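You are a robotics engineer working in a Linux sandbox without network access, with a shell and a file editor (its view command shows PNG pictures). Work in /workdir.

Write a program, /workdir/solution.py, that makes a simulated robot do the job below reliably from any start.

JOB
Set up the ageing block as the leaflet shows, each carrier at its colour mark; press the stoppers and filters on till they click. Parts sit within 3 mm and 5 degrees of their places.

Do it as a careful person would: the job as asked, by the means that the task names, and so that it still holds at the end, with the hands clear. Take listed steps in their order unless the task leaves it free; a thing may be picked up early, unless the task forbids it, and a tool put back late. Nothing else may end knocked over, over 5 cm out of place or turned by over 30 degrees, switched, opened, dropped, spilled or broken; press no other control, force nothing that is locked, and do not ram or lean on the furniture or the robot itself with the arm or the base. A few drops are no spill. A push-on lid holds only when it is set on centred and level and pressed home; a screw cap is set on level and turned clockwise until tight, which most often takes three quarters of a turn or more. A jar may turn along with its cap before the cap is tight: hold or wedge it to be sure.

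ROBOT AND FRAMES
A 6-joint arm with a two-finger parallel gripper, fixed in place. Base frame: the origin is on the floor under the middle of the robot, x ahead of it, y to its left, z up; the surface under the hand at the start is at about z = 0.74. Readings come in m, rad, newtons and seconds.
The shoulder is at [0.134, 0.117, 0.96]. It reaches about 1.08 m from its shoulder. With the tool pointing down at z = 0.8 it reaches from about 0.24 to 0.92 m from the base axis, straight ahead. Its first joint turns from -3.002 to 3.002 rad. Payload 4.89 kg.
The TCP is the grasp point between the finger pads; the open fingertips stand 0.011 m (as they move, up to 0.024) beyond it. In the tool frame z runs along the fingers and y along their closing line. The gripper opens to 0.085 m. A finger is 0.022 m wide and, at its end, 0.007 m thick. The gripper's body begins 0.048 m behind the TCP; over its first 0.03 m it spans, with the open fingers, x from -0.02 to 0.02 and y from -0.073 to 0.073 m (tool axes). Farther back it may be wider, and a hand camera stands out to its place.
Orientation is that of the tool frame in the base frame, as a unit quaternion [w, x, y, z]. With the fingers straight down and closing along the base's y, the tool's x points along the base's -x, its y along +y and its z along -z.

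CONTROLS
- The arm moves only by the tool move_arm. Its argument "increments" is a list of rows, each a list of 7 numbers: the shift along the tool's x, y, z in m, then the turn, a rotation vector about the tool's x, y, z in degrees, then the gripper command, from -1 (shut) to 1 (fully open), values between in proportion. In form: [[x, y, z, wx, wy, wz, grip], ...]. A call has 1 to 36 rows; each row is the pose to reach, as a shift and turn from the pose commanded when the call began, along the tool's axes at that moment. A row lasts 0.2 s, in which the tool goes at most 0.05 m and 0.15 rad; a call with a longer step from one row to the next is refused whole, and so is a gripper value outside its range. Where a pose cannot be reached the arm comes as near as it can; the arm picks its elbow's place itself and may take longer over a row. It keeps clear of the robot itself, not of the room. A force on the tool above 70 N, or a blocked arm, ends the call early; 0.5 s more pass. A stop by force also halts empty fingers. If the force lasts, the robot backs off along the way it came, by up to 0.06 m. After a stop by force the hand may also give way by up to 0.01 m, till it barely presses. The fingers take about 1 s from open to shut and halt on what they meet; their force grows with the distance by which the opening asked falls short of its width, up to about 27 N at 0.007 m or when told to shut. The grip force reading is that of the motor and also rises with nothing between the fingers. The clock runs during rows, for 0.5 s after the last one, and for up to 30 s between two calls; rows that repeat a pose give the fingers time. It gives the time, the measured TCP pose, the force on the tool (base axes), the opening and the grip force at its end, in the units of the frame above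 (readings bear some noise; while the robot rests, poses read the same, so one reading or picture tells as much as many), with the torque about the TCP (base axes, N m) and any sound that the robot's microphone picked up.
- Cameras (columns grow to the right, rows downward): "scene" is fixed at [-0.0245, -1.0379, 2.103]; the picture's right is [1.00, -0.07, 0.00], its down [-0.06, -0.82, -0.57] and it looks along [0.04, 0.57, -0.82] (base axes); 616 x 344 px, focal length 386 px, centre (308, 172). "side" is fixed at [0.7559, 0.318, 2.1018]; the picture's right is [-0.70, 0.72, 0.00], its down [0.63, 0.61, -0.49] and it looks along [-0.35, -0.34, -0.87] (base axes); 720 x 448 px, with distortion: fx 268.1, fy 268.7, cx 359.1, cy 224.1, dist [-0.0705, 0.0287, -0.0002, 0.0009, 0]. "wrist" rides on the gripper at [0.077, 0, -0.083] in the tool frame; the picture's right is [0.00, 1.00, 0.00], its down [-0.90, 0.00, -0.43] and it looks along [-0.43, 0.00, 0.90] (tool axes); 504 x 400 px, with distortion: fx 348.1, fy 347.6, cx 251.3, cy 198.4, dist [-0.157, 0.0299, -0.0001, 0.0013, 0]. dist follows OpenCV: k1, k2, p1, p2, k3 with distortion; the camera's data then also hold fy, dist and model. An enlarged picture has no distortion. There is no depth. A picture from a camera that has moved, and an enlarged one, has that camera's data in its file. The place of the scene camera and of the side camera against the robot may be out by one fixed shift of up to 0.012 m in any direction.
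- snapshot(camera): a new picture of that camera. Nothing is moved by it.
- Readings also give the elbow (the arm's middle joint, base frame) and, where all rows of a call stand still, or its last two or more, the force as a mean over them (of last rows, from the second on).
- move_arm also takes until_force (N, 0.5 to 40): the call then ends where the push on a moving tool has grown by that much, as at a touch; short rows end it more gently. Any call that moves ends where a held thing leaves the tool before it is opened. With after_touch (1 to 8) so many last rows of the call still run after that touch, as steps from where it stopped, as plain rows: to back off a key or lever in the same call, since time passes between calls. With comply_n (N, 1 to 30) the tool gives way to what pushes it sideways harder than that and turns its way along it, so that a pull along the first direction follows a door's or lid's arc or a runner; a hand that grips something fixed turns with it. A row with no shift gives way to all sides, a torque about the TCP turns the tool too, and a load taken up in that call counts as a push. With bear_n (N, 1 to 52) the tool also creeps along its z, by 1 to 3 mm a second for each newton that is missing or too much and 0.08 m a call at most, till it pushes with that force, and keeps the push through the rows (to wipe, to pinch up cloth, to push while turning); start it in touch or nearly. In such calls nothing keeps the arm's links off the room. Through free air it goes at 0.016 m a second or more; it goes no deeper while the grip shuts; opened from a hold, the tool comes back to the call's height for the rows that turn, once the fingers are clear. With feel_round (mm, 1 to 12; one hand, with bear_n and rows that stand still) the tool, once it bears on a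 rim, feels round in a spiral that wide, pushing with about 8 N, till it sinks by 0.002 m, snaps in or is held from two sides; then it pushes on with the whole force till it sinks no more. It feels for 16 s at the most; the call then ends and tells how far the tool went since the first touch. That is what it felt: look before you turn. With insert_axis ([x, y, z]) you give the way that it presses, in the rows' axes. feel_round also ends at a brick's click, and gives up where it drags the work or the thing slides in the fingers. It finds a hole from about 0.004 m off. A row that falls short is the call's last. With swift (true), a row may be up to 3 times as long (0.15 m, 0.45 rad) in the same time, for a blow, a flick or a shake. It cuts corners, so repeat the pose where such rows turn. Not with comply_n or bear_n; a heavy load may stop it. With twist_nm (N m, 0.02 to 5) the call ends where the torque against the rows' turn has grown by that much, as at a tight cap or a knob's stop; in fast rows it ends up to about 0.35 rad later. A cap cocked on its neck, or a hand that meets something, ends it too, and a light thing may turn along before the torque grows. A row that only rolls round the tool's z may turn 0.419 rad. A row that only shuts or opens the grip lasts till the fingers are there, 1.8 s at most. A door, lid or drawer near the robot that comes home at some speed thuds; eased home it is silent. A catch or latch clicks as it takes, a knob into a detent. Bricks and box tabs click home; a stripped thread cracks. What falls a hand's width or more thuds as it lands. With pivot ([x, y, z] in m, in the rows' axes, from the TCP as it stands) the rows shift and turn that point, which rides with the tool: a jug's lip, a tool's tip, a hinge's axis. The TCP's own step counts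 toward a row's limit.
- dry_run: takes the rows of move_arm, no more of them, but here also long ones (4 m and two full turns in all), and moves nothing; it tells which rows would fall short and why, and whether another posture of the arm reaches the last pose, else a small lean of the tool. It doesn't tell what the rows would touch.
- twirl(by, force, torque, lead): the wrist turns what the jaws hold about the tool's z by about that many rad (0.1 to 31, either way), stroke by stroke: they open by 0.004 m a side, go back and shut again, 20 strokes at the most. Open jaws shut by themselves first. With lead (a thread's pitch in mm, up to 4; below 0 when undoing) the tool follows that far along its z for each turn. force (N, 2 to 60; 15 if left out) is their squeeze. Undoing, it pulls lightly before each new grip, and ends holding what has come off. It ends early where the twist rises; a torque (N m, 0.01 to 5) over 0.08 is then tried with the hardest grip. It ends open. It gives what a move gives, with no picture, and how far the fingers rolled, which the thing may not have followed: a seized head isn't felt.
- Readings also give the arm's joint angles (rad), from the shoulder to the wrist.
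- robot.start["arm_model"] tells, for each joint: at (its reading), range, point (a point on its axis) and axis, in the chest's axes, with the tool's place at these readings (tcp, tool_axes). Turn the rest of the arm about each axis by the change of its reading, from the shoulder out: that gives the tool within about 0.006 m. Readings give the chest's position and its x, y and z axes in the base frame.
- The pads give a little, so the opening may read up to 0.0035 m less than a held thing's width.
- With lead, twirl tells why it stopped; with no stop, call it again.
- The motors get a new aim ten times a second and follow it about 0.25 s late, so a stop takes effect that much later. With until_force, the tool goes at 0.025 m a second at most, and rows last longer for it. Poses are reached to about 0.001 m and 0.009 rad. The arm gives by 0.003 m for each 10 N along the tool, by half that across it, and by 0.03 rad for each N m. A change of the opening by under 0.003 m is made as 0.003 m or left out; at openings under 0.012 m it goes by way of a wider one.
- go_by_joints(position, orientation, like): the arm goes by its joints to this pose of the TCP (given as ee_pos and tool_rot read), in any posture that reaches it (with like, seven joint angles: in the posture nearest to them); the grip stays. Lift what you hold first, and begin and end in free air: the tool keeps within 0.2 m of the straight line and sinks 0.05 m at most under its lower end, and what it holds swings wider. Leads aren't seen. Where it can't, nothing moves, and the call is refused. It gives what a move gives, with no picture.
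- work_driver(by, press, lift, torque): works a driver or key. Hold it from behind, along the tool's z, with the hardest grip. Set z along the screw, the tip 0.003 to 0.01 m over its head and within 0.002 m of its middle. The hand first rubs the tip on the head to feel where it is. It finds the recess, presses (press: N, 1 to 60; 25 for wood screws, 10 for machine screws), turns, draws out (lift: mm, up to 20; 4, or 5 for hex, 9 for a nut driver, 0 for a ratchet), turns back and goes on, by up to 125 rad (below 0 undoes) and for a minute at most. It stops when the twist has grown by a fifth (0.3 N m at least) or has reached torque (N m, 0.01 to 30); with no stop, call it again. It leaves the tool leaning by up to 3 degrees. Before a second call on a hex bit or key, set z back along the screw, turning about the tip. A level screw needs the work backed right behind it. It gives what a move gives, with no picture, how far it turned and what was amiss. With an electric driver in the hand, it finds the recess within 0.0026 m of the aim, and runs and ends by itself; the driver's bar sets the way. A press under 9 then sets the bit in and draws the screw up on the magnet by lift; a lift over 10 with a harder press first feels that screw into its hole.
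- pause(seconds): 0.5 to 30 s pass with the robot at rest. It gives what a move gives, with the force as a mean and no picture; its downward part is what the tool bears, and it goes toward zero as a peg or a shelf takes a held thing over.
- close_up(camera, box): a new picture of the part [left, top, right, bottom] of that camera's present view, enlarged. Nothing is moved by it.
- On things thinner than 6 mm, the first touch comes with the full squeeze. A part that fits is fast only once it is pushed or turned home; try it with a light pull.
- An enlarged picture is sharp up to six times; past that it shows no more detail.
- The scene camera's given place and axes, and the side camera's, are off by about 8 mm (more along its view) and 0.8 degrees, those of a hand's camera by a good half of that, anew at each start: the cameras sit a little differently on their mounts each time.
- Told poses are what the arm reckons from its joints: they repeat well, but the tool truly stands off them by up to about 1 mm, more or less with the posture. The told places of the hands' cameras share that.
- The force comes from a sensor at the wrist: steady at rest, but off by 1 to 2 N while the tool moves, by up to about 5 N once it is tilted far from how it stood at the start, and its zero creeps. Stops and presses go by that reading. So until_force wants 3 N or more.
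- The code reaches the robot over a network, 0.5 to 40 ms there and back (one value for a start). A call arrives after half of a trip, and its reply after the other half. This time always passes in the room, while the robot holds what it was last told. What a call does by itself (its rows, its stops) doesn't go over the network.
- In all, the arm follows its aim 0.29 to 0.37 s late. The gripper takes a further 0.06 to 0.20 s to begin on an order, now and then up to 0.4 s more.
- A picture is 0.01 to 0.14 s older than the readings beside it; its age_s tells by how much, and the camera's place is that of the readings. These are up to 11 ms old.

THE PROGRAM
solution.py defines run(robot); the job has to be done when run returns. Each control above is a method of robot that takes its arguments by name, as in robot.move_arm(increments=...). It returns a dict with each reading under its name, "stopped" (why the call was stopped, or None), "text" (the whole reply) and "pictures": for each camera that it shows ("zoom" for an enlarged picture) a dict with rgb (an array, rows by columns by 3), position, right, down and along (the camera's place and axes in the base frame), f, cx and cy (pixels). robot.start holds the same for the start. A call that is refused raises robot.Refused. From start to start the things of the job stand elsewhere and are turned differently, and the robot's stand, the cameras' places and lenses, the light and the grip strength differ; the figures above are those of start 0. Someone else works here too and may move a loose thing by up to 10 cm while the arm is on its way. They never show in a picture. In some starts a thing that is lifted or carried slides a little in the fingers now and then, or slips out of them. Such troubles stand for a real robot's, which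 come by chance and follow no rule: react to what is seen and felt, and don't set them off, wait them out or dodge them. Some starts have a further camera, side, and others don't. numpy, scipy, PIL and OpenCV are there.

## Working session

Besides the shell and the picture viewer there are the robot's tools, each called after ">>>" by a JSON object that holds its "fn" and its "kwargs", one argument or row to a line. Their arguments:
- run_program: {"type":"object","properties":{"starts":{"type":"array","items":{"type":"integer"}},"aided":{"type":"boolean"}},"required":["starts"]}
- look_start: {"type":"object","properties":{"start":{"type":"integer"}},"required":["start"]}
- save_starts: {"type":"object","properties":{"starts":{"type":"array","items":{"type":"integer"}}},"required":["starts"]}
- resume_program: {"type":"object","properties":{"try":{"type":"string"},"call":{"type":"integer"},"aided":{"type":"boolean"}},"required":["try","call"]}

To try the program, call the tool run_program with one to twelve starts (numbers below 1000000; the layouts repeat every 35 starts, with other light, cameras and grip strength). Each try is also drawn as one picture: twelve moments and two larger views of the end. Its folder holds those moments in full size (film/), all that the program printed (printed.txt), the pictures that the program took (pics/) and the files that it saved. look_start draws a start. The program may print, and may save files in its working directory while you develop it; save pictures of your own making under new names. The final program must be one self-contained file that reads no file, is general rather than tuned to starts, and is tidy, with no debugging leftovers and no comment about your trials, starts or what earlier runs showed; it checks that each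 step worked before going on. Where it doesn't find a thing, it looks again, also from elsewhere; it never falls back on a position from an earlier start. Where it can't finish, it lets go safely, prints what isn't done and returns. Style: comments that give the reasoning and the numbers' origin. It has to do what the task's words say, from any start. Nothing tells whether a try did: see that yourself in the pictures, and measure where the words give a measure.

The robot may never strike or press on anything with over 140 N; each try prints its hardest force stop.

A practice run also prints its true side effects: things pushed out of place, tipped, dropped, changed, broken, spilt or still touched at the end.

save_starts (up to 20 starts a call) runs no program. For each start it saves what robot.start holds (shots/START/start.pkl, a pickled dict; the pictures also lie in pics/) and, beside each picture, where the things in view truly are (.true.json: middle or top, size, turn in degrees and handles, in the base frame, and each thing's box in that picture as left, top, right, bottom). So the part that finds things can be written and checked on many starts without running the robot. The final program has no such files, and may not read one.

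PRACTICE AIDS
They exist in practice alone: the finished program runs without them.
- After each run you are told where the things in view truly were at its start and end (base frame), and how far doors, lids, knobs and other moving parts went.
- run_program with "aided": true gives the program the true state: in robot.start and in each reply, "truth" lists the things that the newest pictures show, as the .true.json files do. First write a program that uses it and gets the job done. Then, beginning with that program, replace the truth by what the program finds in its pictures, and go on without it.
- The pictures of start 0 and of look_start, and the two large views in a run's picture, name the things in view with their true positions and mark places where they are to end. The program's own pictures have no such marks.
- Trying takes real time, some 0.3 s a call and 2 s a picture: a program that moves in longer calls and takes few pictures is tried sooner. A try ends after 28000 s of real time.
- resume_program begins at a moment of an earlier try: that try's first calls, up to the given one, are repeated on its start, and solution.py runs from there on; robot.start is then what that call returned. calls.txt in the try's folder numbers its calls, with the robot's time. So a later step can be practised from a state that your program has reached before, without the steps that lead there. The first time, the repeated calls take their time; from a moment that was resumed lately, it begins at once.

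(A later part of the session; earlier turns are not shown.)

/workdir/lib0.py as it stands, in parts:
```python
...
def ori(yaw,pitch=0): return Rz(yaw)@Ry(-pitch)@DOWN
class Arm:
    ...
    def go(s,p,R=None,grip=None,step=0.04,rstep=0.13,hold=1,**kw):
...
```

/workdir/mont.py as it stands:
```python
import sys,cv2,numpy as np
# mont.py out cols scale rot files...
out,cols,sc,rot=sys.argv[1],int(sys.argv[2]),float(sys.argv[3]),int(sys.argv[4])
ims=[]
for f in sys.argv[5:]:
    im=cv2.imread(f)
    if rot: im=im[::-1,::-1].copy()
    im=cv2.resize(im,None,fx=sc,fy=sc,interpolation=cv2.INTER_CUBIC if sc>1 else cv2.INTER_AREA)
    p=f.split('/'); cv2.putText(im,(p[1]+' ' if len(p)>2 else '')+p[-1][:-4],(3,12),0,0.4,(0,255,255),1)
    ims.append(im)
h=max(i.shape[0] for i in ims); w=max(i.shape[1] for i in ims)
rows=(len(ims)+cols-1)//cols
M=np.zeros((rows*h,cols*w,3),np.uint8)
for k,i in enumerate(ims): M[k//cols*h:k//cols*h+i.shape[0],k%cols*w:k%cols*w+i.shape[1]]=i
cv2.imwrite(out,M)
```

View /workdir/pics/m.png

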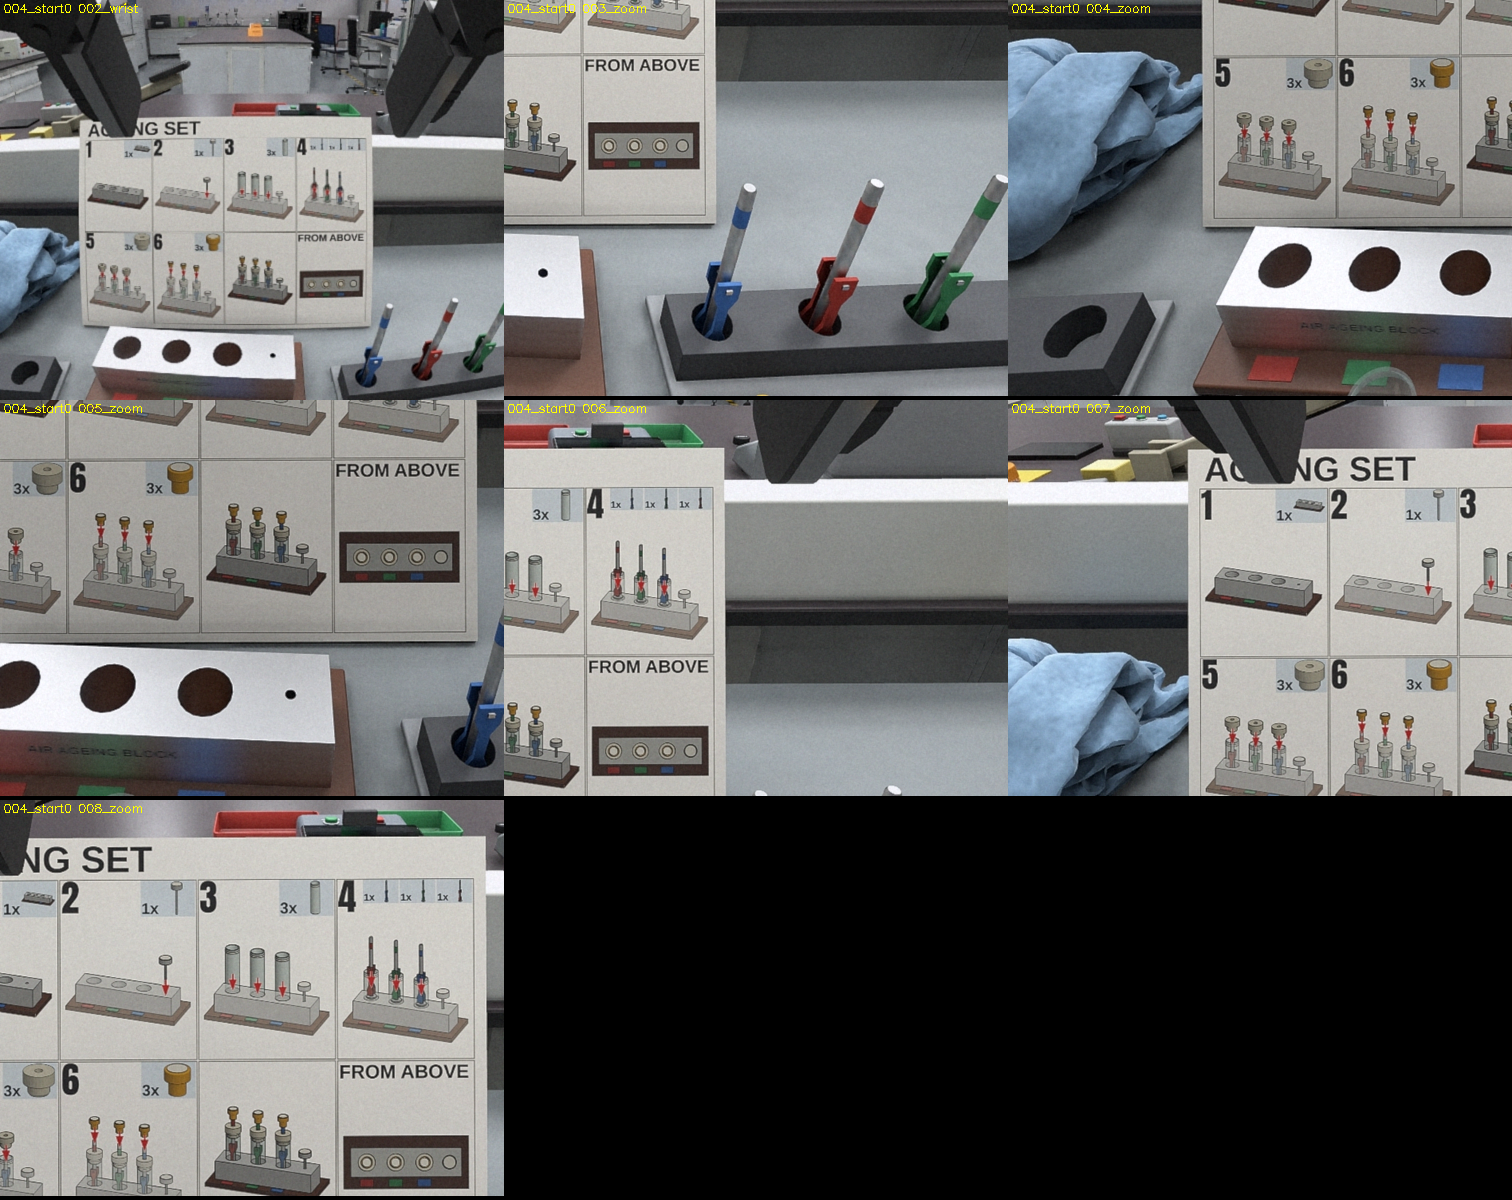

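```bash
cd /workdir; cat > lst2.py <<'E'
import json,sys,pickle,glob,numpy as np
def load(s):
    th={}
    for f in glob.glob(f'shots/{s}/pics/*.true.json'):
        for t in json.load(open(f))['things']:
            th[(t['name'],tuple(t.get('centre',t.get('top',()))))]=t
    return [th[k] for k in sorted(th)]
if __name__=='__main__':
  for s in range(35):
    d=pickle.load(open(f'shots/{s}/start.pkl','rb'))
    T=load(s); o=[]
    for n,k in (('ageing block','B'),('ageing tube','T'),('bored stopper','S'),('air filter','F'),('dial thermometer','D'),('specimen carrier','C')):
        L=[t for t in T if t['name']==n]
        if k=='B': o.append('B%s y%d'%(L[0]['centre'][:2],L[0]['yaw']))
        else: o.append(k+' '+' '.join('%d/%d/%d'%(t['tilt'],round(t['centre'][2]*1000-740),100*np.hypot(*t['centre'][:2])) if k!='C' else '%d'%(100*np.hypot(*t['centre'][:2])) for t in L))
    print(s,len(d['pictures']),' | '.join(o), sorted(set(t['name'] for t in T)-{'ageing block','ageing tube','bored stopper','air filter','dial thermometer','specimen carrier','tube board','carrier board','ageing leaflet'}))
E
python3 lst2.py; python3 mont.py pics/m.png 3 0.85 0 shots/{1,2,3,4,5,6,7,8,9,10,11,12}/pics/000_scene.png
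```

```text
0 3 B[0.823, -0.208] y-93 | T 0/55/72 0/55/74 90/16/89 | S 0/14/61 0/14/66 0/22/70 | F 0/12/80 0/20/81 0/20/85 | D 74/13/102 | C 89 93 97 []
1 3 B[0.816, -0.118] y-90 | T 0/55/70 0/55/69 0/55/91 | S 0/14/68 0/14/65 0/14/69 | F 0/12/78 0/20/88 0/20/93 | D 81/9/70 | C 92 89 86 []
2 3 B[0.854, -0.159] y86 | T 0/55/71 0/55/70 0/55/78 | S 0/14/65 0/14/64 0/14/72 | F 0/20/80 0/20/89 0/12/94 | D 81/9/109 | C 93 90 87 []
3 3 B[0.738, -0.254] y-81 | T 90/16/52 0/55/54 58/42/80 | S 0/14/64 0/22/62 0/22/64 | F 0/20/91 0/12/104 0/12/92 | D 81/17/80 | C 83 87 92 ['brown kit box lid flap', 'brown kit box right lid wing']
4 3 B[0.757, 0.198] y-92 | T 0/55/65 0/55/65 0/55/66 | S 0/14/63 0/22/85 0/14/89 | F 0/12/57 0/12/87 0/12/86 | D 81/9/53 | C 72 71 71 ['blue plug']
5 3 B[0.669, -0.058] y-91 | T 0/63/76 0/55/80 0/55/85 | S 0/14/60 0/14/65 0/22/74 | F 180/12/74 0/12/90 0/12/90 | D 81/9/98 | C 76 80 84 []
6 3 B[0.791, 0.152] y-177 | T 0/63/89 0/55/89 0/55/98 | S 0/14/77 0/14/71 0/22/84 | F 0/20/66 0/20/75 0/12/90 | D 81/9/68 | C 79 79 80 []
7 3 B[0.689, -0.261] y-179 | T 0/63/64 90/16/81 90/15/89 | S 0/14/57 0/22/64 0/14/66 | F 74/11/68 0/20/86 0/12/89 | D 87/13/70 | C 90 86 82 ['brown kit box lid flap']
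8 3 B[0.442, -0.53] y-140 | T 0/55/51 0/63/62 0/55/74 | S 0/14/58 90/17/56 0/22/63 | F 75/11/76 0/12/91 0/12/79 | D 81/9/81 | C 76 73 70 []
9 3 B[0.824, -0.207] y-91 | T 0/63/69 0/55/71 0/63/81 | S 0/14/68 0/14/88 0/14/94 | F 0/12/78 0/20/89 0/20/87 | D 81/9/111 | C 97 93 90 ['brown kit box right lid wing']
10 3 B[0.731, -0.26] y-176 | T 0/55/61 0/63/77 0/55/78 | S 0/14/65 0/14/71 70/16/83 | F 0/20/77 0/12/94 0/12/101 | D 81/17/84 | C 92 89 86 []
11 3 B[0.773, -0.242] y-90 | T 0/55/60 0/55/71 0/55/85 | S 0/14/66 0/22/72 0/14/82 | F 0/12/78 0/20/95 0/12/95 | D 81/9/106 | C 96 92 88 []
12 3 B[0.845, -0.152] y-89 | T 0/55/72 0/63/72 0/55/74 | S 0/14/63 0/14/66 0/14/93 | F 0/12/88 0/12/98 0/12/98 | D 81/9/108 | C 92 88 85 []
13 3 B[0.433, 0.551] y-174 | T 0/55/65 0/55/60 0/63/80 | S 0/14/72 0/22/75 0/22/72 | F 0/12/54 0/12/86 0/12/91 | D 75/13/64 | C 74 75 77 []
14 3 B[0.815, -0.148] y-87 | T 0/55/61 0/55/66 90/15/88 | S 0/14/60 0/14/63 0/14/84 | F 0/20/80 0/12/91 0/12/104 | D 81/9/94 | C 88 85 83 []
15 3 B[0.733, -0.247] y-92 | T 0/55/54 0/55/54 0/55/61 | S 0/14/54 0/14/67 0/22/65 | F 0/12/89 0/12/102 0/12/98 | D 81/9/86 | C 79 84 88 ['brown kit box lid flap']
16 3 B[0.662, 0.046] y164 | T 91/16/66 0/55/63 0/55/76 | S 0/14/64 17/16/87 0/14/85 | F 0/12/55 0/20/69 0/12/90 | D 81/9/85 | C 75 73 72 ['blue plug']
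17 3 B[0.8, -0.211] y-80 | T 0/55/72 0/63/75 0/55/89 | S 0/14/65 0/14/65 0/14/96 | F 0/20/94 0/12/97 0/12/101 | D 81/9/77 | C 97 93 90 []
18 3 B[0.791, -0.205] y-93 | T 0/55/64 0/55/67 0/63/74 | S 0/14/63 0/14/71 70/16/88 | F 0/12/80 0/12/107 0/12/96 | D 81/9/91 | C 97 93 90 []
19 3 B[0.863, -0.217] y-87 | T 90/15/62 0/55/80 0/63/77 | S 0/14/66 0/14/65 0/14/69 | F 0/20/86 0/12/100 0/12/109 | D 81/9/111 | C 89 93 97 ['brown kit box lid flap']
20 3 B[0.762, -0.171] y-173 | T 0/55/67 0/63/73 0/55/85 | S 0/14/64 0/22/77 0/14/90 | F 0/12/72 0/20/91 0/12/103 | D 74/13/76 | C 93 90 87 []
21 3 B[0.827, 0.003] y-94 | T 0/55/64 0/55/69 0/63/81 | S 0/14/69 0/14/67 0/14/71 | F 0/20/86 0/12/90 180/12/94 | D 81/9/69 | C 88 85 83 []
22 3 B[0.843, -0.164] y87 | T 0/55/65 0/55/89 0/55/90 | S 0/14/67 0/14/72 0/14/74 | F 0/12/80 0/12/101 | D 81/9/102 | C 94 91 88 []
23 3 B[0.665, -0.315] y-128 | T 0/63/69 0/63/82 0/55/89 | S 0/14/58 0/14/61 0/14/70 | F 0/12/85 0/12/79 0/12/74 | D 81/17/52 | C 61 62 63 ['brown kit box lid flap']
24 3 B[0.76, -0.203] y-53 | T 0/55/59 0/63/68 0/63/72 | S 0/14/60 0/14/61 0/22/75 | F 0/12/87 0/20/79 0/12/102 | D 81/9/101 | C 93 89 86 ['brown kit box lid flap', 'brown kit box right lid wing']
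25 3 B[0.823, -0.145] y-95 | T 0/55/68 0/63/70 0/55/88 | S 0/14/64 0/14/67 70/16/88 | F 0/20/83 0/12/95 0/12/102 | D 81/9/109 | C 90 87 84 []
26 3 B[0.702, -0.243] y-90 | T 0/55/54 0/55/56 0/63/67 | S 0/14/53 0/14/63 0/14/81 | F 0/12/72 0/20/86 0/20/90 | D 75/13/82 | C 92 88 97 []
27 3 B[0.254, 0.828] y-51 | T 0/55/76 0/55/69 0/63/92 | S 0/14/88 0/22/95 0/14/78 | F 0/12/57 0/20/67 0/12/83 | D 81/9/80 | C 74 72 71 ['blue plug']
28 3 B[0.857, -0.255] y-81 | T 0/55/66 0/55/66 0/55/74 | S 0/14/64 0/14/74 0/14/91 | F 0/12/81 0/12/86 0/12/109 | D 81/17/84 | C 100 96 92 ['brown kit box right back ear', 'brown kit box right lid wing']
29 3 B[0.791, -0.161] y-96 | T 0/55/61 0/55/66 0/55/84 | S 0/14/63 0/14/68 0/14/72 | F 0/12/101 0/12/93 0/12/102 | D 87/13/85 | C 90 87 84 []
30 3 B[0.841, -0.15] y-85 | T 0/55/67 0/63/74 90/16/95 | S 0/14/64 0/14/74 0/14/77 | F 0/12/86 0/20/85 0/12/104 | D 77/15/82 | C 94 91 88 []
31 3 B[0.714, -0.114] y-164 | T 0/63/67 0/63/76 0/55/83 | S 0/14/60 0/22/71 0/14/83 | F 0/20/74 0/12/96 0/12/92 | D 81/9/105 | C 87 84 81 []
32 3 B[0.791, 0.019] y-175 | T 0/55/74 0/55/73 0/55/82 | S 0/14/66 0/14/72 0/14/86 | F 0/12/66 0/12/90 0/12/103 | D 81/9/98 | C 84 83 82 ['blue plug']
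33 3 B[0.321, 0.756] y-42 | T 0/55/76 0/63/83 0/55/71 | S 0/14/83 0/14/61 0/14/68 | F 0/20/62 0/20/67 0/12/84 | D 81/9/54 | C 76 74 74 ['blue plug']
34 3 B[0.805, -0.147] y-99 | T 0/55/59 0/55/68 0/63/69 | S 0/14/66 0/22/68 0/14/85 | F 74/11/71 92/12/100 0/12/93 | D 86/12/86 | C 82 85 89 ['brown kit box lid flap']
```

View /workdir/pics/m.png

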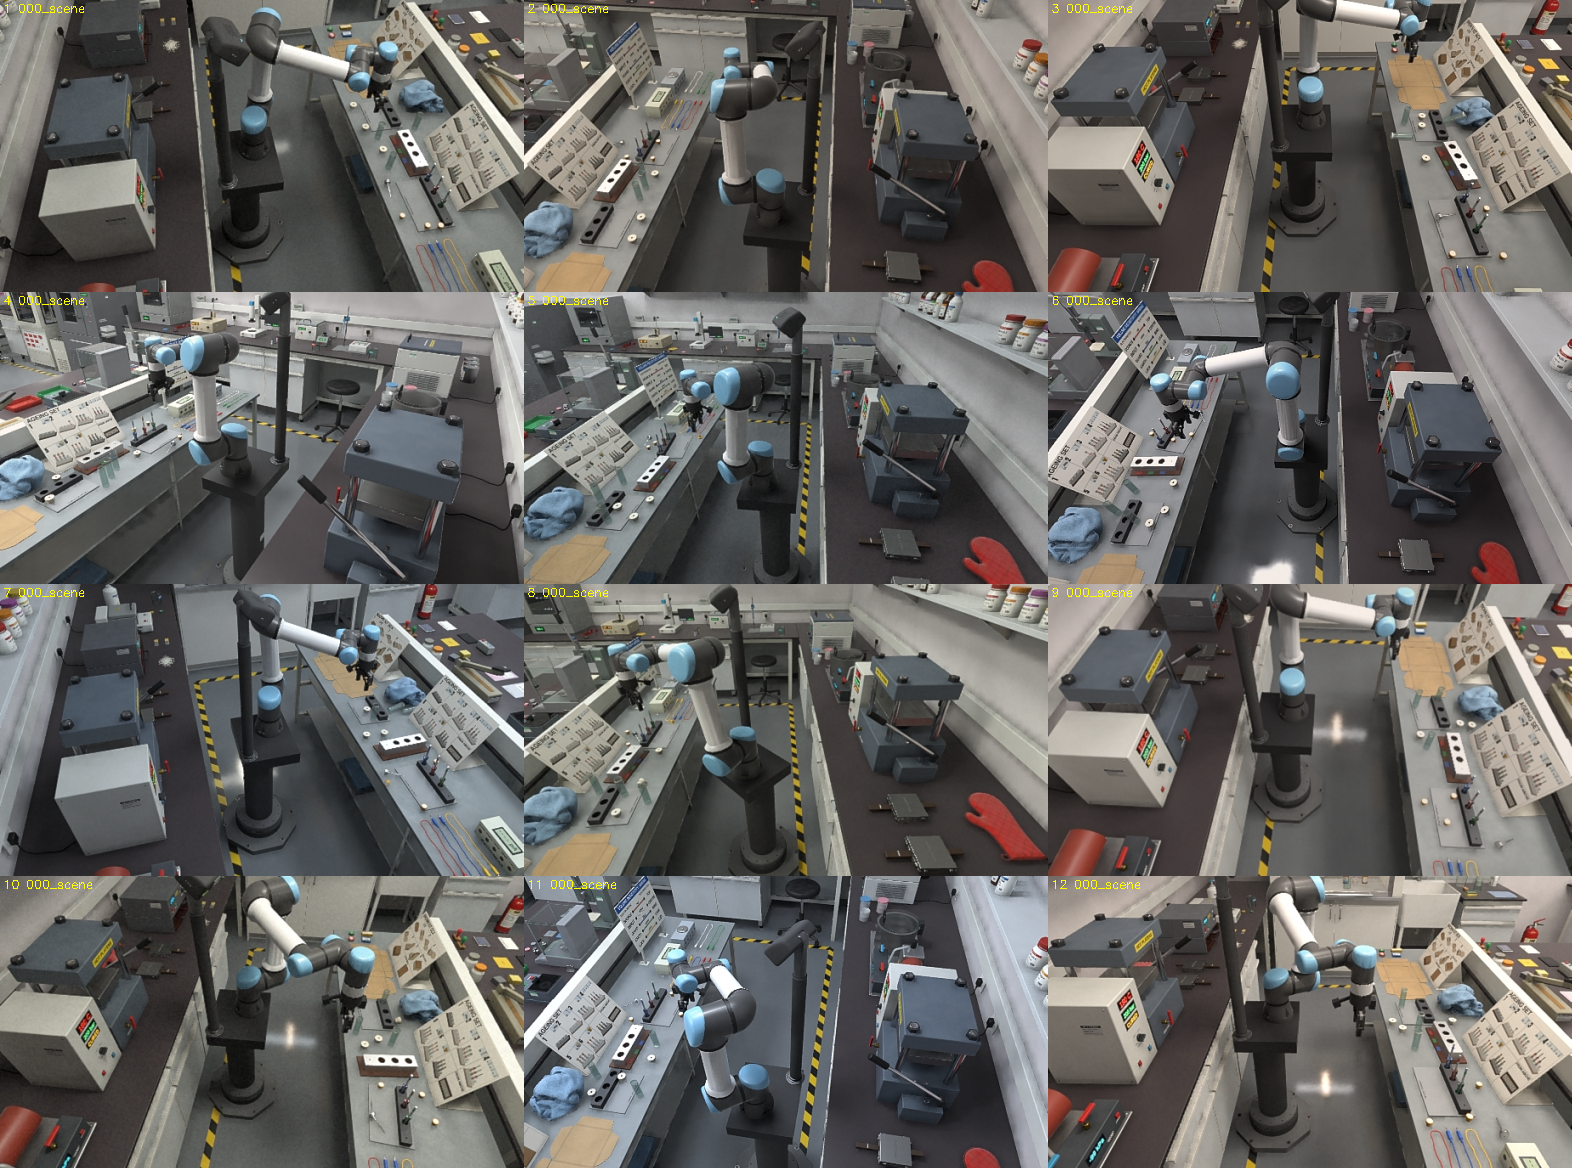

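```bash
cd /workdir; pip list 2>/dev/null | head -30; which gcc cc g++; cat lib0.py > solution.py; cat >> solution.py <<'E'
def run(robot):
    a=Arm(robot)
    def Z(P,size):
        c=a.cam
        v=np.array(P)-c['position']; z=v@c['along']
        x=(v@c['right'])/z; y=(v@c['down'])/z; k=1+c['dist'][0]*(x*x+y*y)
        u=c['cx']+c['f']*x*k; w=c['cy']+c['f']*y*k
        half=max(34,c['f']*size/z/2)
        robot.close_up(camera='wrist',box=[int(max(0,u-half*1.26)),int(max(0,w-half)),int(min(504,u+half*1.26)),int(min(400,w+half))])
    def V(p,R):
        r=a.go(p,R,hold=2); print(r['ee_pos'],r['stopped']); a.cam=robot.snapshot(camera='wrist')['pictures']['wrist']
    V([0.78,-0.28,1.02],ori(0,40))
    for P in ([0.98,-0.285,0.82],[0.98,-0.37,0.82],[1.015,-0.37,0.90],[0.98,-0.19,0.82]): Z(P,0.11)
    V([0.55,-0.15,1.0],ori(0,45))
    V([0.53,-0.15,0.85],ori(0,55))
    Z([0.644,-0.153,0.754],0.05); Z([0.716,-0.216,0.795],0.13)
    V([0.53,-0.5,0.85],ori(0,55))
    Z([0.682,-0.452,0.76],0.04); Z([0.8,-0.475,0.84],0.13); Z([0.798,-0.638,0.753],0.08)
    V([0.53,-0.5,1.0],ori(0,30))
    V([0.76,-0.62,0.95],ori(0,20))
    Z([0.798,-0.638,0.753],0.1); Z([0.803,-0.545,0.82],0.1)
    print(robot.dry_run(increments=[[0,0,0.3,0,0,0,1]]))
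    print(robot.dry_run(increments=[[0,0,-0.1,0,0,0,1]]))
E
```

```text
which: no gcc in (/usr/local/sbin:/usr/local/bin:/usr/sbin:/usr/bin:/sbin:/bin)
which: no cc in (/usr/local/sbin:/usr/local/bin:/usr/sbin:/usr/bin:/sbin:/bin)
which: no g++ in (/usr/local/sbin:/usr/local/bin:/usr/sbin:/usr/bin:/sbin:/bin)
```

>>> {"fn": "run_program", "kwargs": {
  "starts": [0]
}}

```text
start 0: the program ran to its end; ended at 15 s after 25 calls; force stops 0; side effects: none; picture: runs/005_start0/film.png
truly, at the start (base frame, m): ageing block middle [0.823, -0.208, 0.768], turned -93.0 degrees; ageing tube middle [0.871, 0.21, 0.756], turned 137.0 degrees; specimen carrier middle [0.8, -0.475, 0.823], turned -88.0 degrees; ageing tube middle [0.716, -0.216, 0.795], turned -30.0 degrees; specimen carrier middle [0.803, -0.545, 0.823], turned -88.0 degrees; ageing tube middle [0.654, -0.312, 0.795], turned -180.0 degrees; specimen carrier middle [0.798, -0.405, 0.823], turned -88.0 degrees; dial thermometer middle [0.798, -0.638, 0.753], turned -104.0 degrees; bored stopper middle [0.705, 0.049, 0.762], turned 76.0 degrees; air filter middle [0.745, -0.423, 0.76], turned -110.0 degrees; bored stopper middle [0.644, -0.153, 0.754], turned 85.0 degrees; air filter middle [0.597, -0.547, 0.752], turned 179.0 degrees; bored stopper middle [0.604, 0.107, 0.754], turned 146.0 degrees; air filter middle [0.682, -0.452, 0.76], turned -110.0 degrees; tube board middle [0.746, 0.067, 0.759], turned -87.0 degrees
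truly, at the end (base frame, m): ageing block middle [0.823, -0.208, 0.768], turned -93.0 degrees; ageing tube middle [0.871, 0.21, 0.756], turned 137.0 degrees; specimen carrier middle [0.8, -0.475, 0.823], turned -88.0 degrees; ageing tube middle [0.716, -0.216, 0.795], turned -30.0 degrees; specimen carrier middle [0.803, -0.545, 0.823], turned -88.0 degrees; ageing tube middle [0.654, -0.312, 0.795], turned -180.0 degrees; specimen carrier middle [0.798, -0.405, 0.823], turned -88.0 degrees; dial thermometer middle [0.798, -0.638, 0.753], turned -104.0 degrees; bored stopper middle [0.705, 0.049, 0.762], turned 76.0 degrees; air filter middle [0.745, -0.423, 0.76], turned -110.0 degrees; bored stopper middle [0.644, -0.153, 0.754], turned 85.0 degrees; air filter middle [0.597, -0.547, 0.752], turned 179.0 degrees; bored stopper middle [0.604, 0.107, 0.754], turned 146.0 degrees; carrier board middle [0.757, -0.507, 0.759], turned -88.0 degrees; blue plug middle [0.692, -0.701, 0.746], turned 1.0 degrees; blue plug middle [0.656, -0.701, 0.746], turned 1.0 degrees
[0.7797, -0.28, 1.0196] None
[0.5506, -0.1493, 0.9988] None
[0.5293, -0.1504, 0.85] None
[0.531, -0.5001, 0.8499] None
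[0.5299, -0.4994, 1.0003] None
[0.7598, -0.6204, 0.9503] None
{'stopped': None, 'text': 'would fall short: row 1 (row 1: joint 3 at its end (1 is at the shoulder); short by 0.091 m and 0.0 rad; no clear posture reaches the last pose from here)', 'would fall short': 'row 1 (row 1: joint 3 at its end (1 is at the shoulder); short by 0.091 m and 0.0 rad; no clear posture reaches the last pose from here)', 'pictures': {}}
{'stopped': None, 'text': 'every row is in reach', 'every row is in reach': '', 'pictures': {}}
```

```bash
cd /workdir; python3 -c "
import cv2,scipy,numpy;print(cv2.__version__,scipy.__version__,numpy.__version__)"; python3 mont.py pics/m.png 3 1 1 $(ls runs/005_start0/pics/*zoom.png) runs/005_start0/pics/0{09,13}_wrist.png
```

```text
4.12.0 1.16.1 2.3.5[ WARN:0@0.084] global loadsave.cpp:275 findDecoder imread_('runs/005_start0/pics/013_wrist.png'): can't open/read file: check file path/integrity
Traceback (most recent call last):
  File "/workdir/mont.py", line 7, in <module>
    if rot: im=im[::-1,::-1].copy()
               ~~^^^^^^^^^^^
TypeError: 'NoneType' object is not subscriptable
```

View /workdir/pics/m.png

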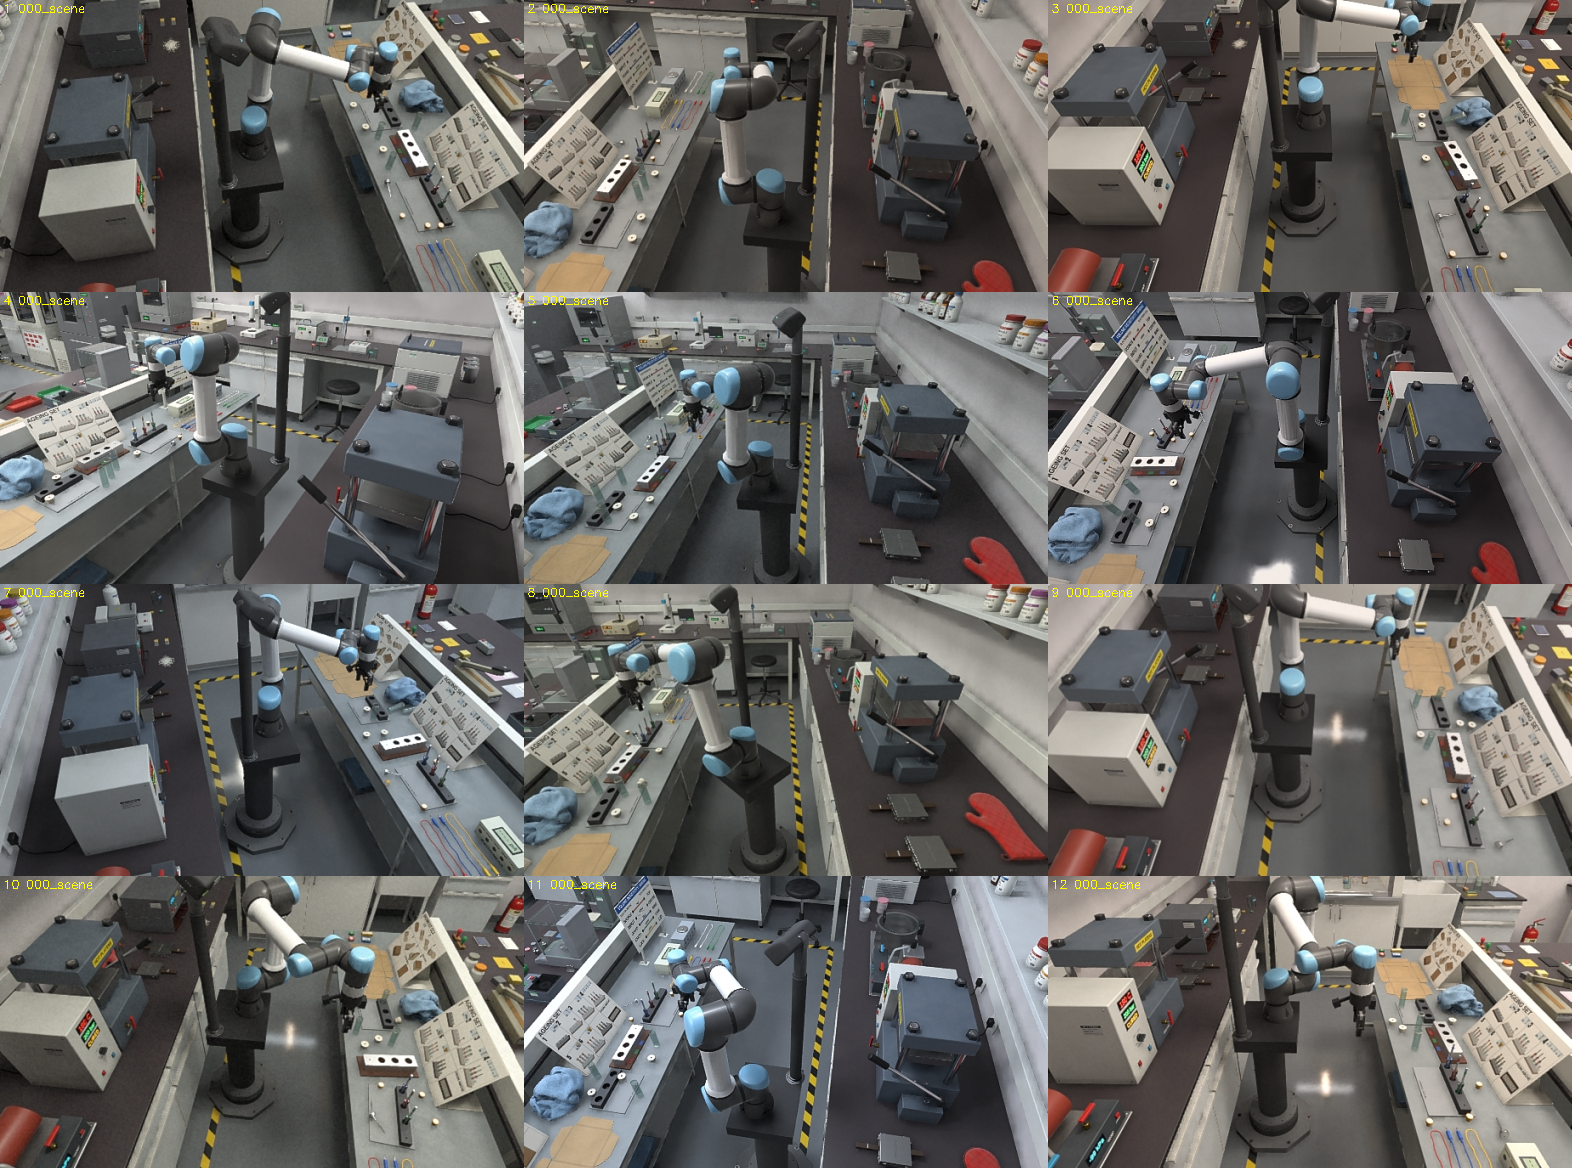

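```bash
cd /workdir; python3 mont.py pics/m.png 3 1 1 $(ls runs/005_start0/pics/*zoom.png) runs/005_start0/pics/010_wrist.png
```

```text
[ WARN:0@0.084] global loadsave.cpp:275 findDecoder imread_('runs/005_start0/pics/010_wrist.png'): can't open/read file: check file path/integrity
Traceback (most recent call last):
  File "/workdir/mont.py", line 7, in <module>
    if rot: im=im[::-1,::-1].copy()
               ~~^^^^^^^^^^^
TypeError: 'NoneType' object is not subscriptable
```

View /workdir/pics/m.png

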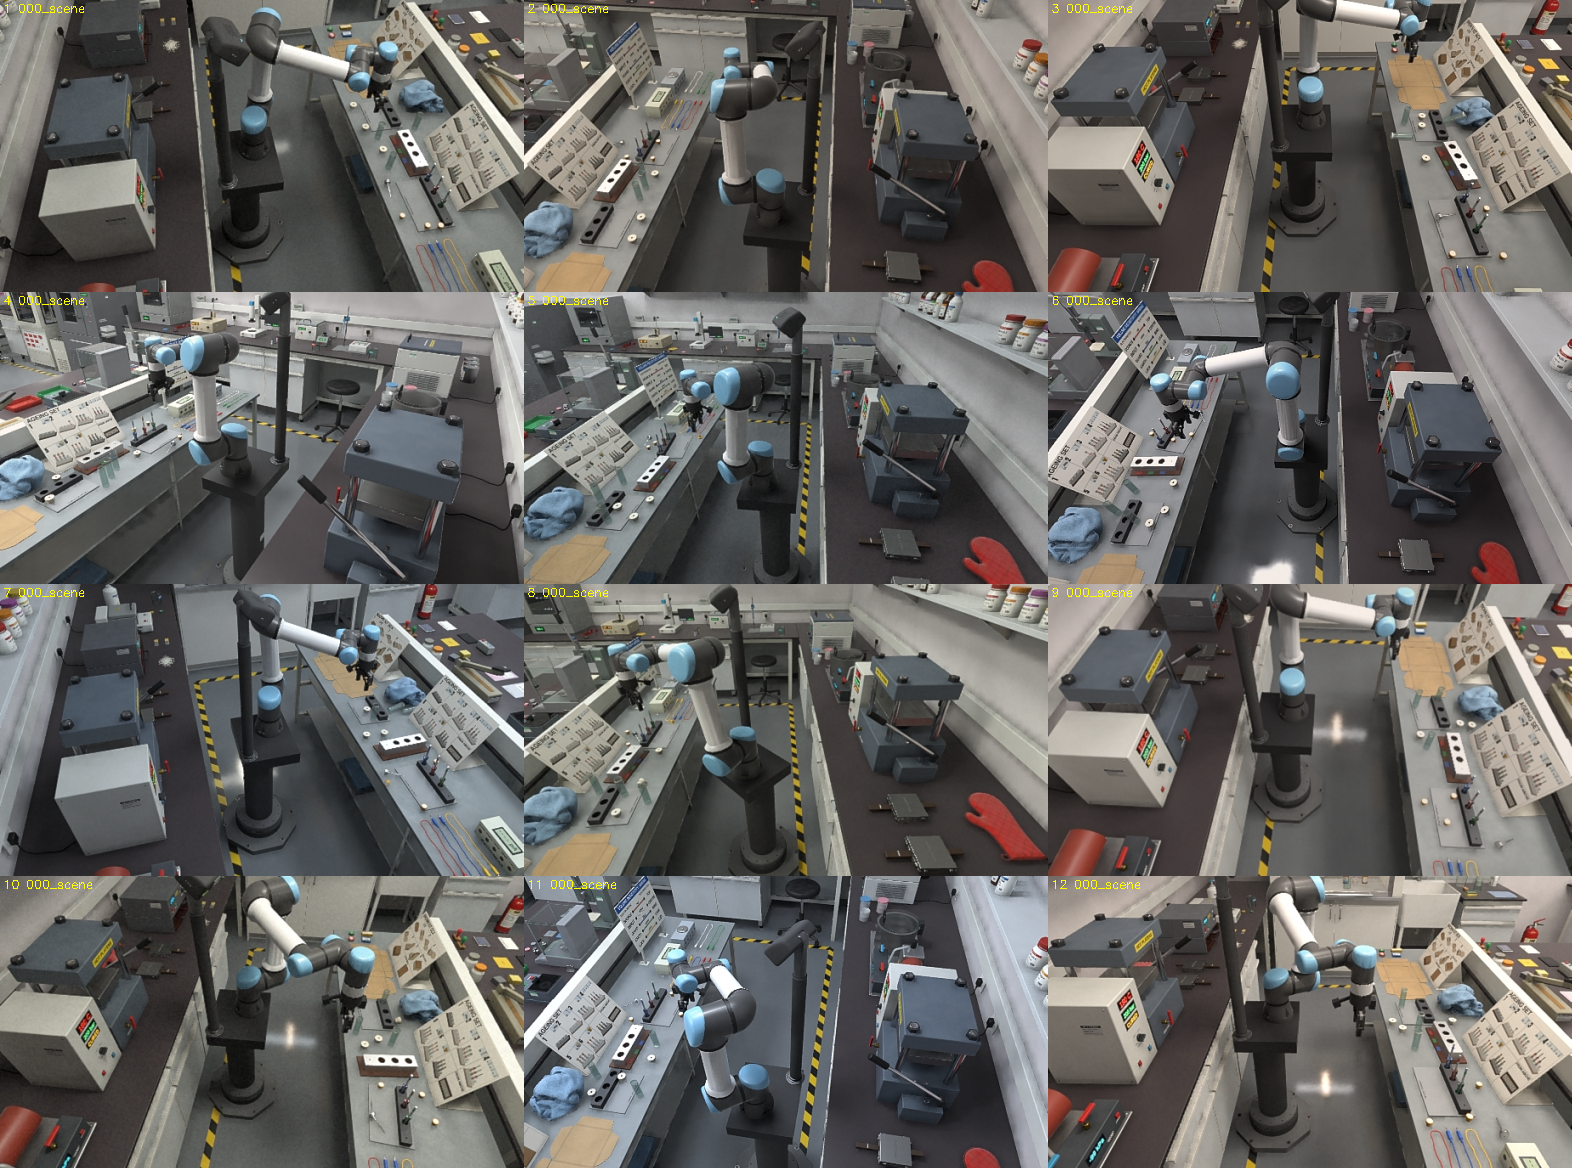

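```bash
cd /workdir; ls runs/005_start0/pics/*.png | xargs -n1 basename | tr '\n' ' '; rm pics/m.png; python3 mont.py pics/m.png 3 1 1 $(ls runs/005_start0/pics/*zoom.png) && echo ok
```

```text
000_scene.png 000_side.png 000_wrist.png 002_wrist.png 003_zoom.png 004_zoom.png 005_zoom.png 006_zoom.png 009_wrist.png 011_wrist.png 012_zoom.png 013_zoom.png 015_wrist.png 016_zoom.png 017_zoom.png 018_zoom.png 021_wrist.png 023_wrist.png 024_zoom.png 025_zoom.png ok
```

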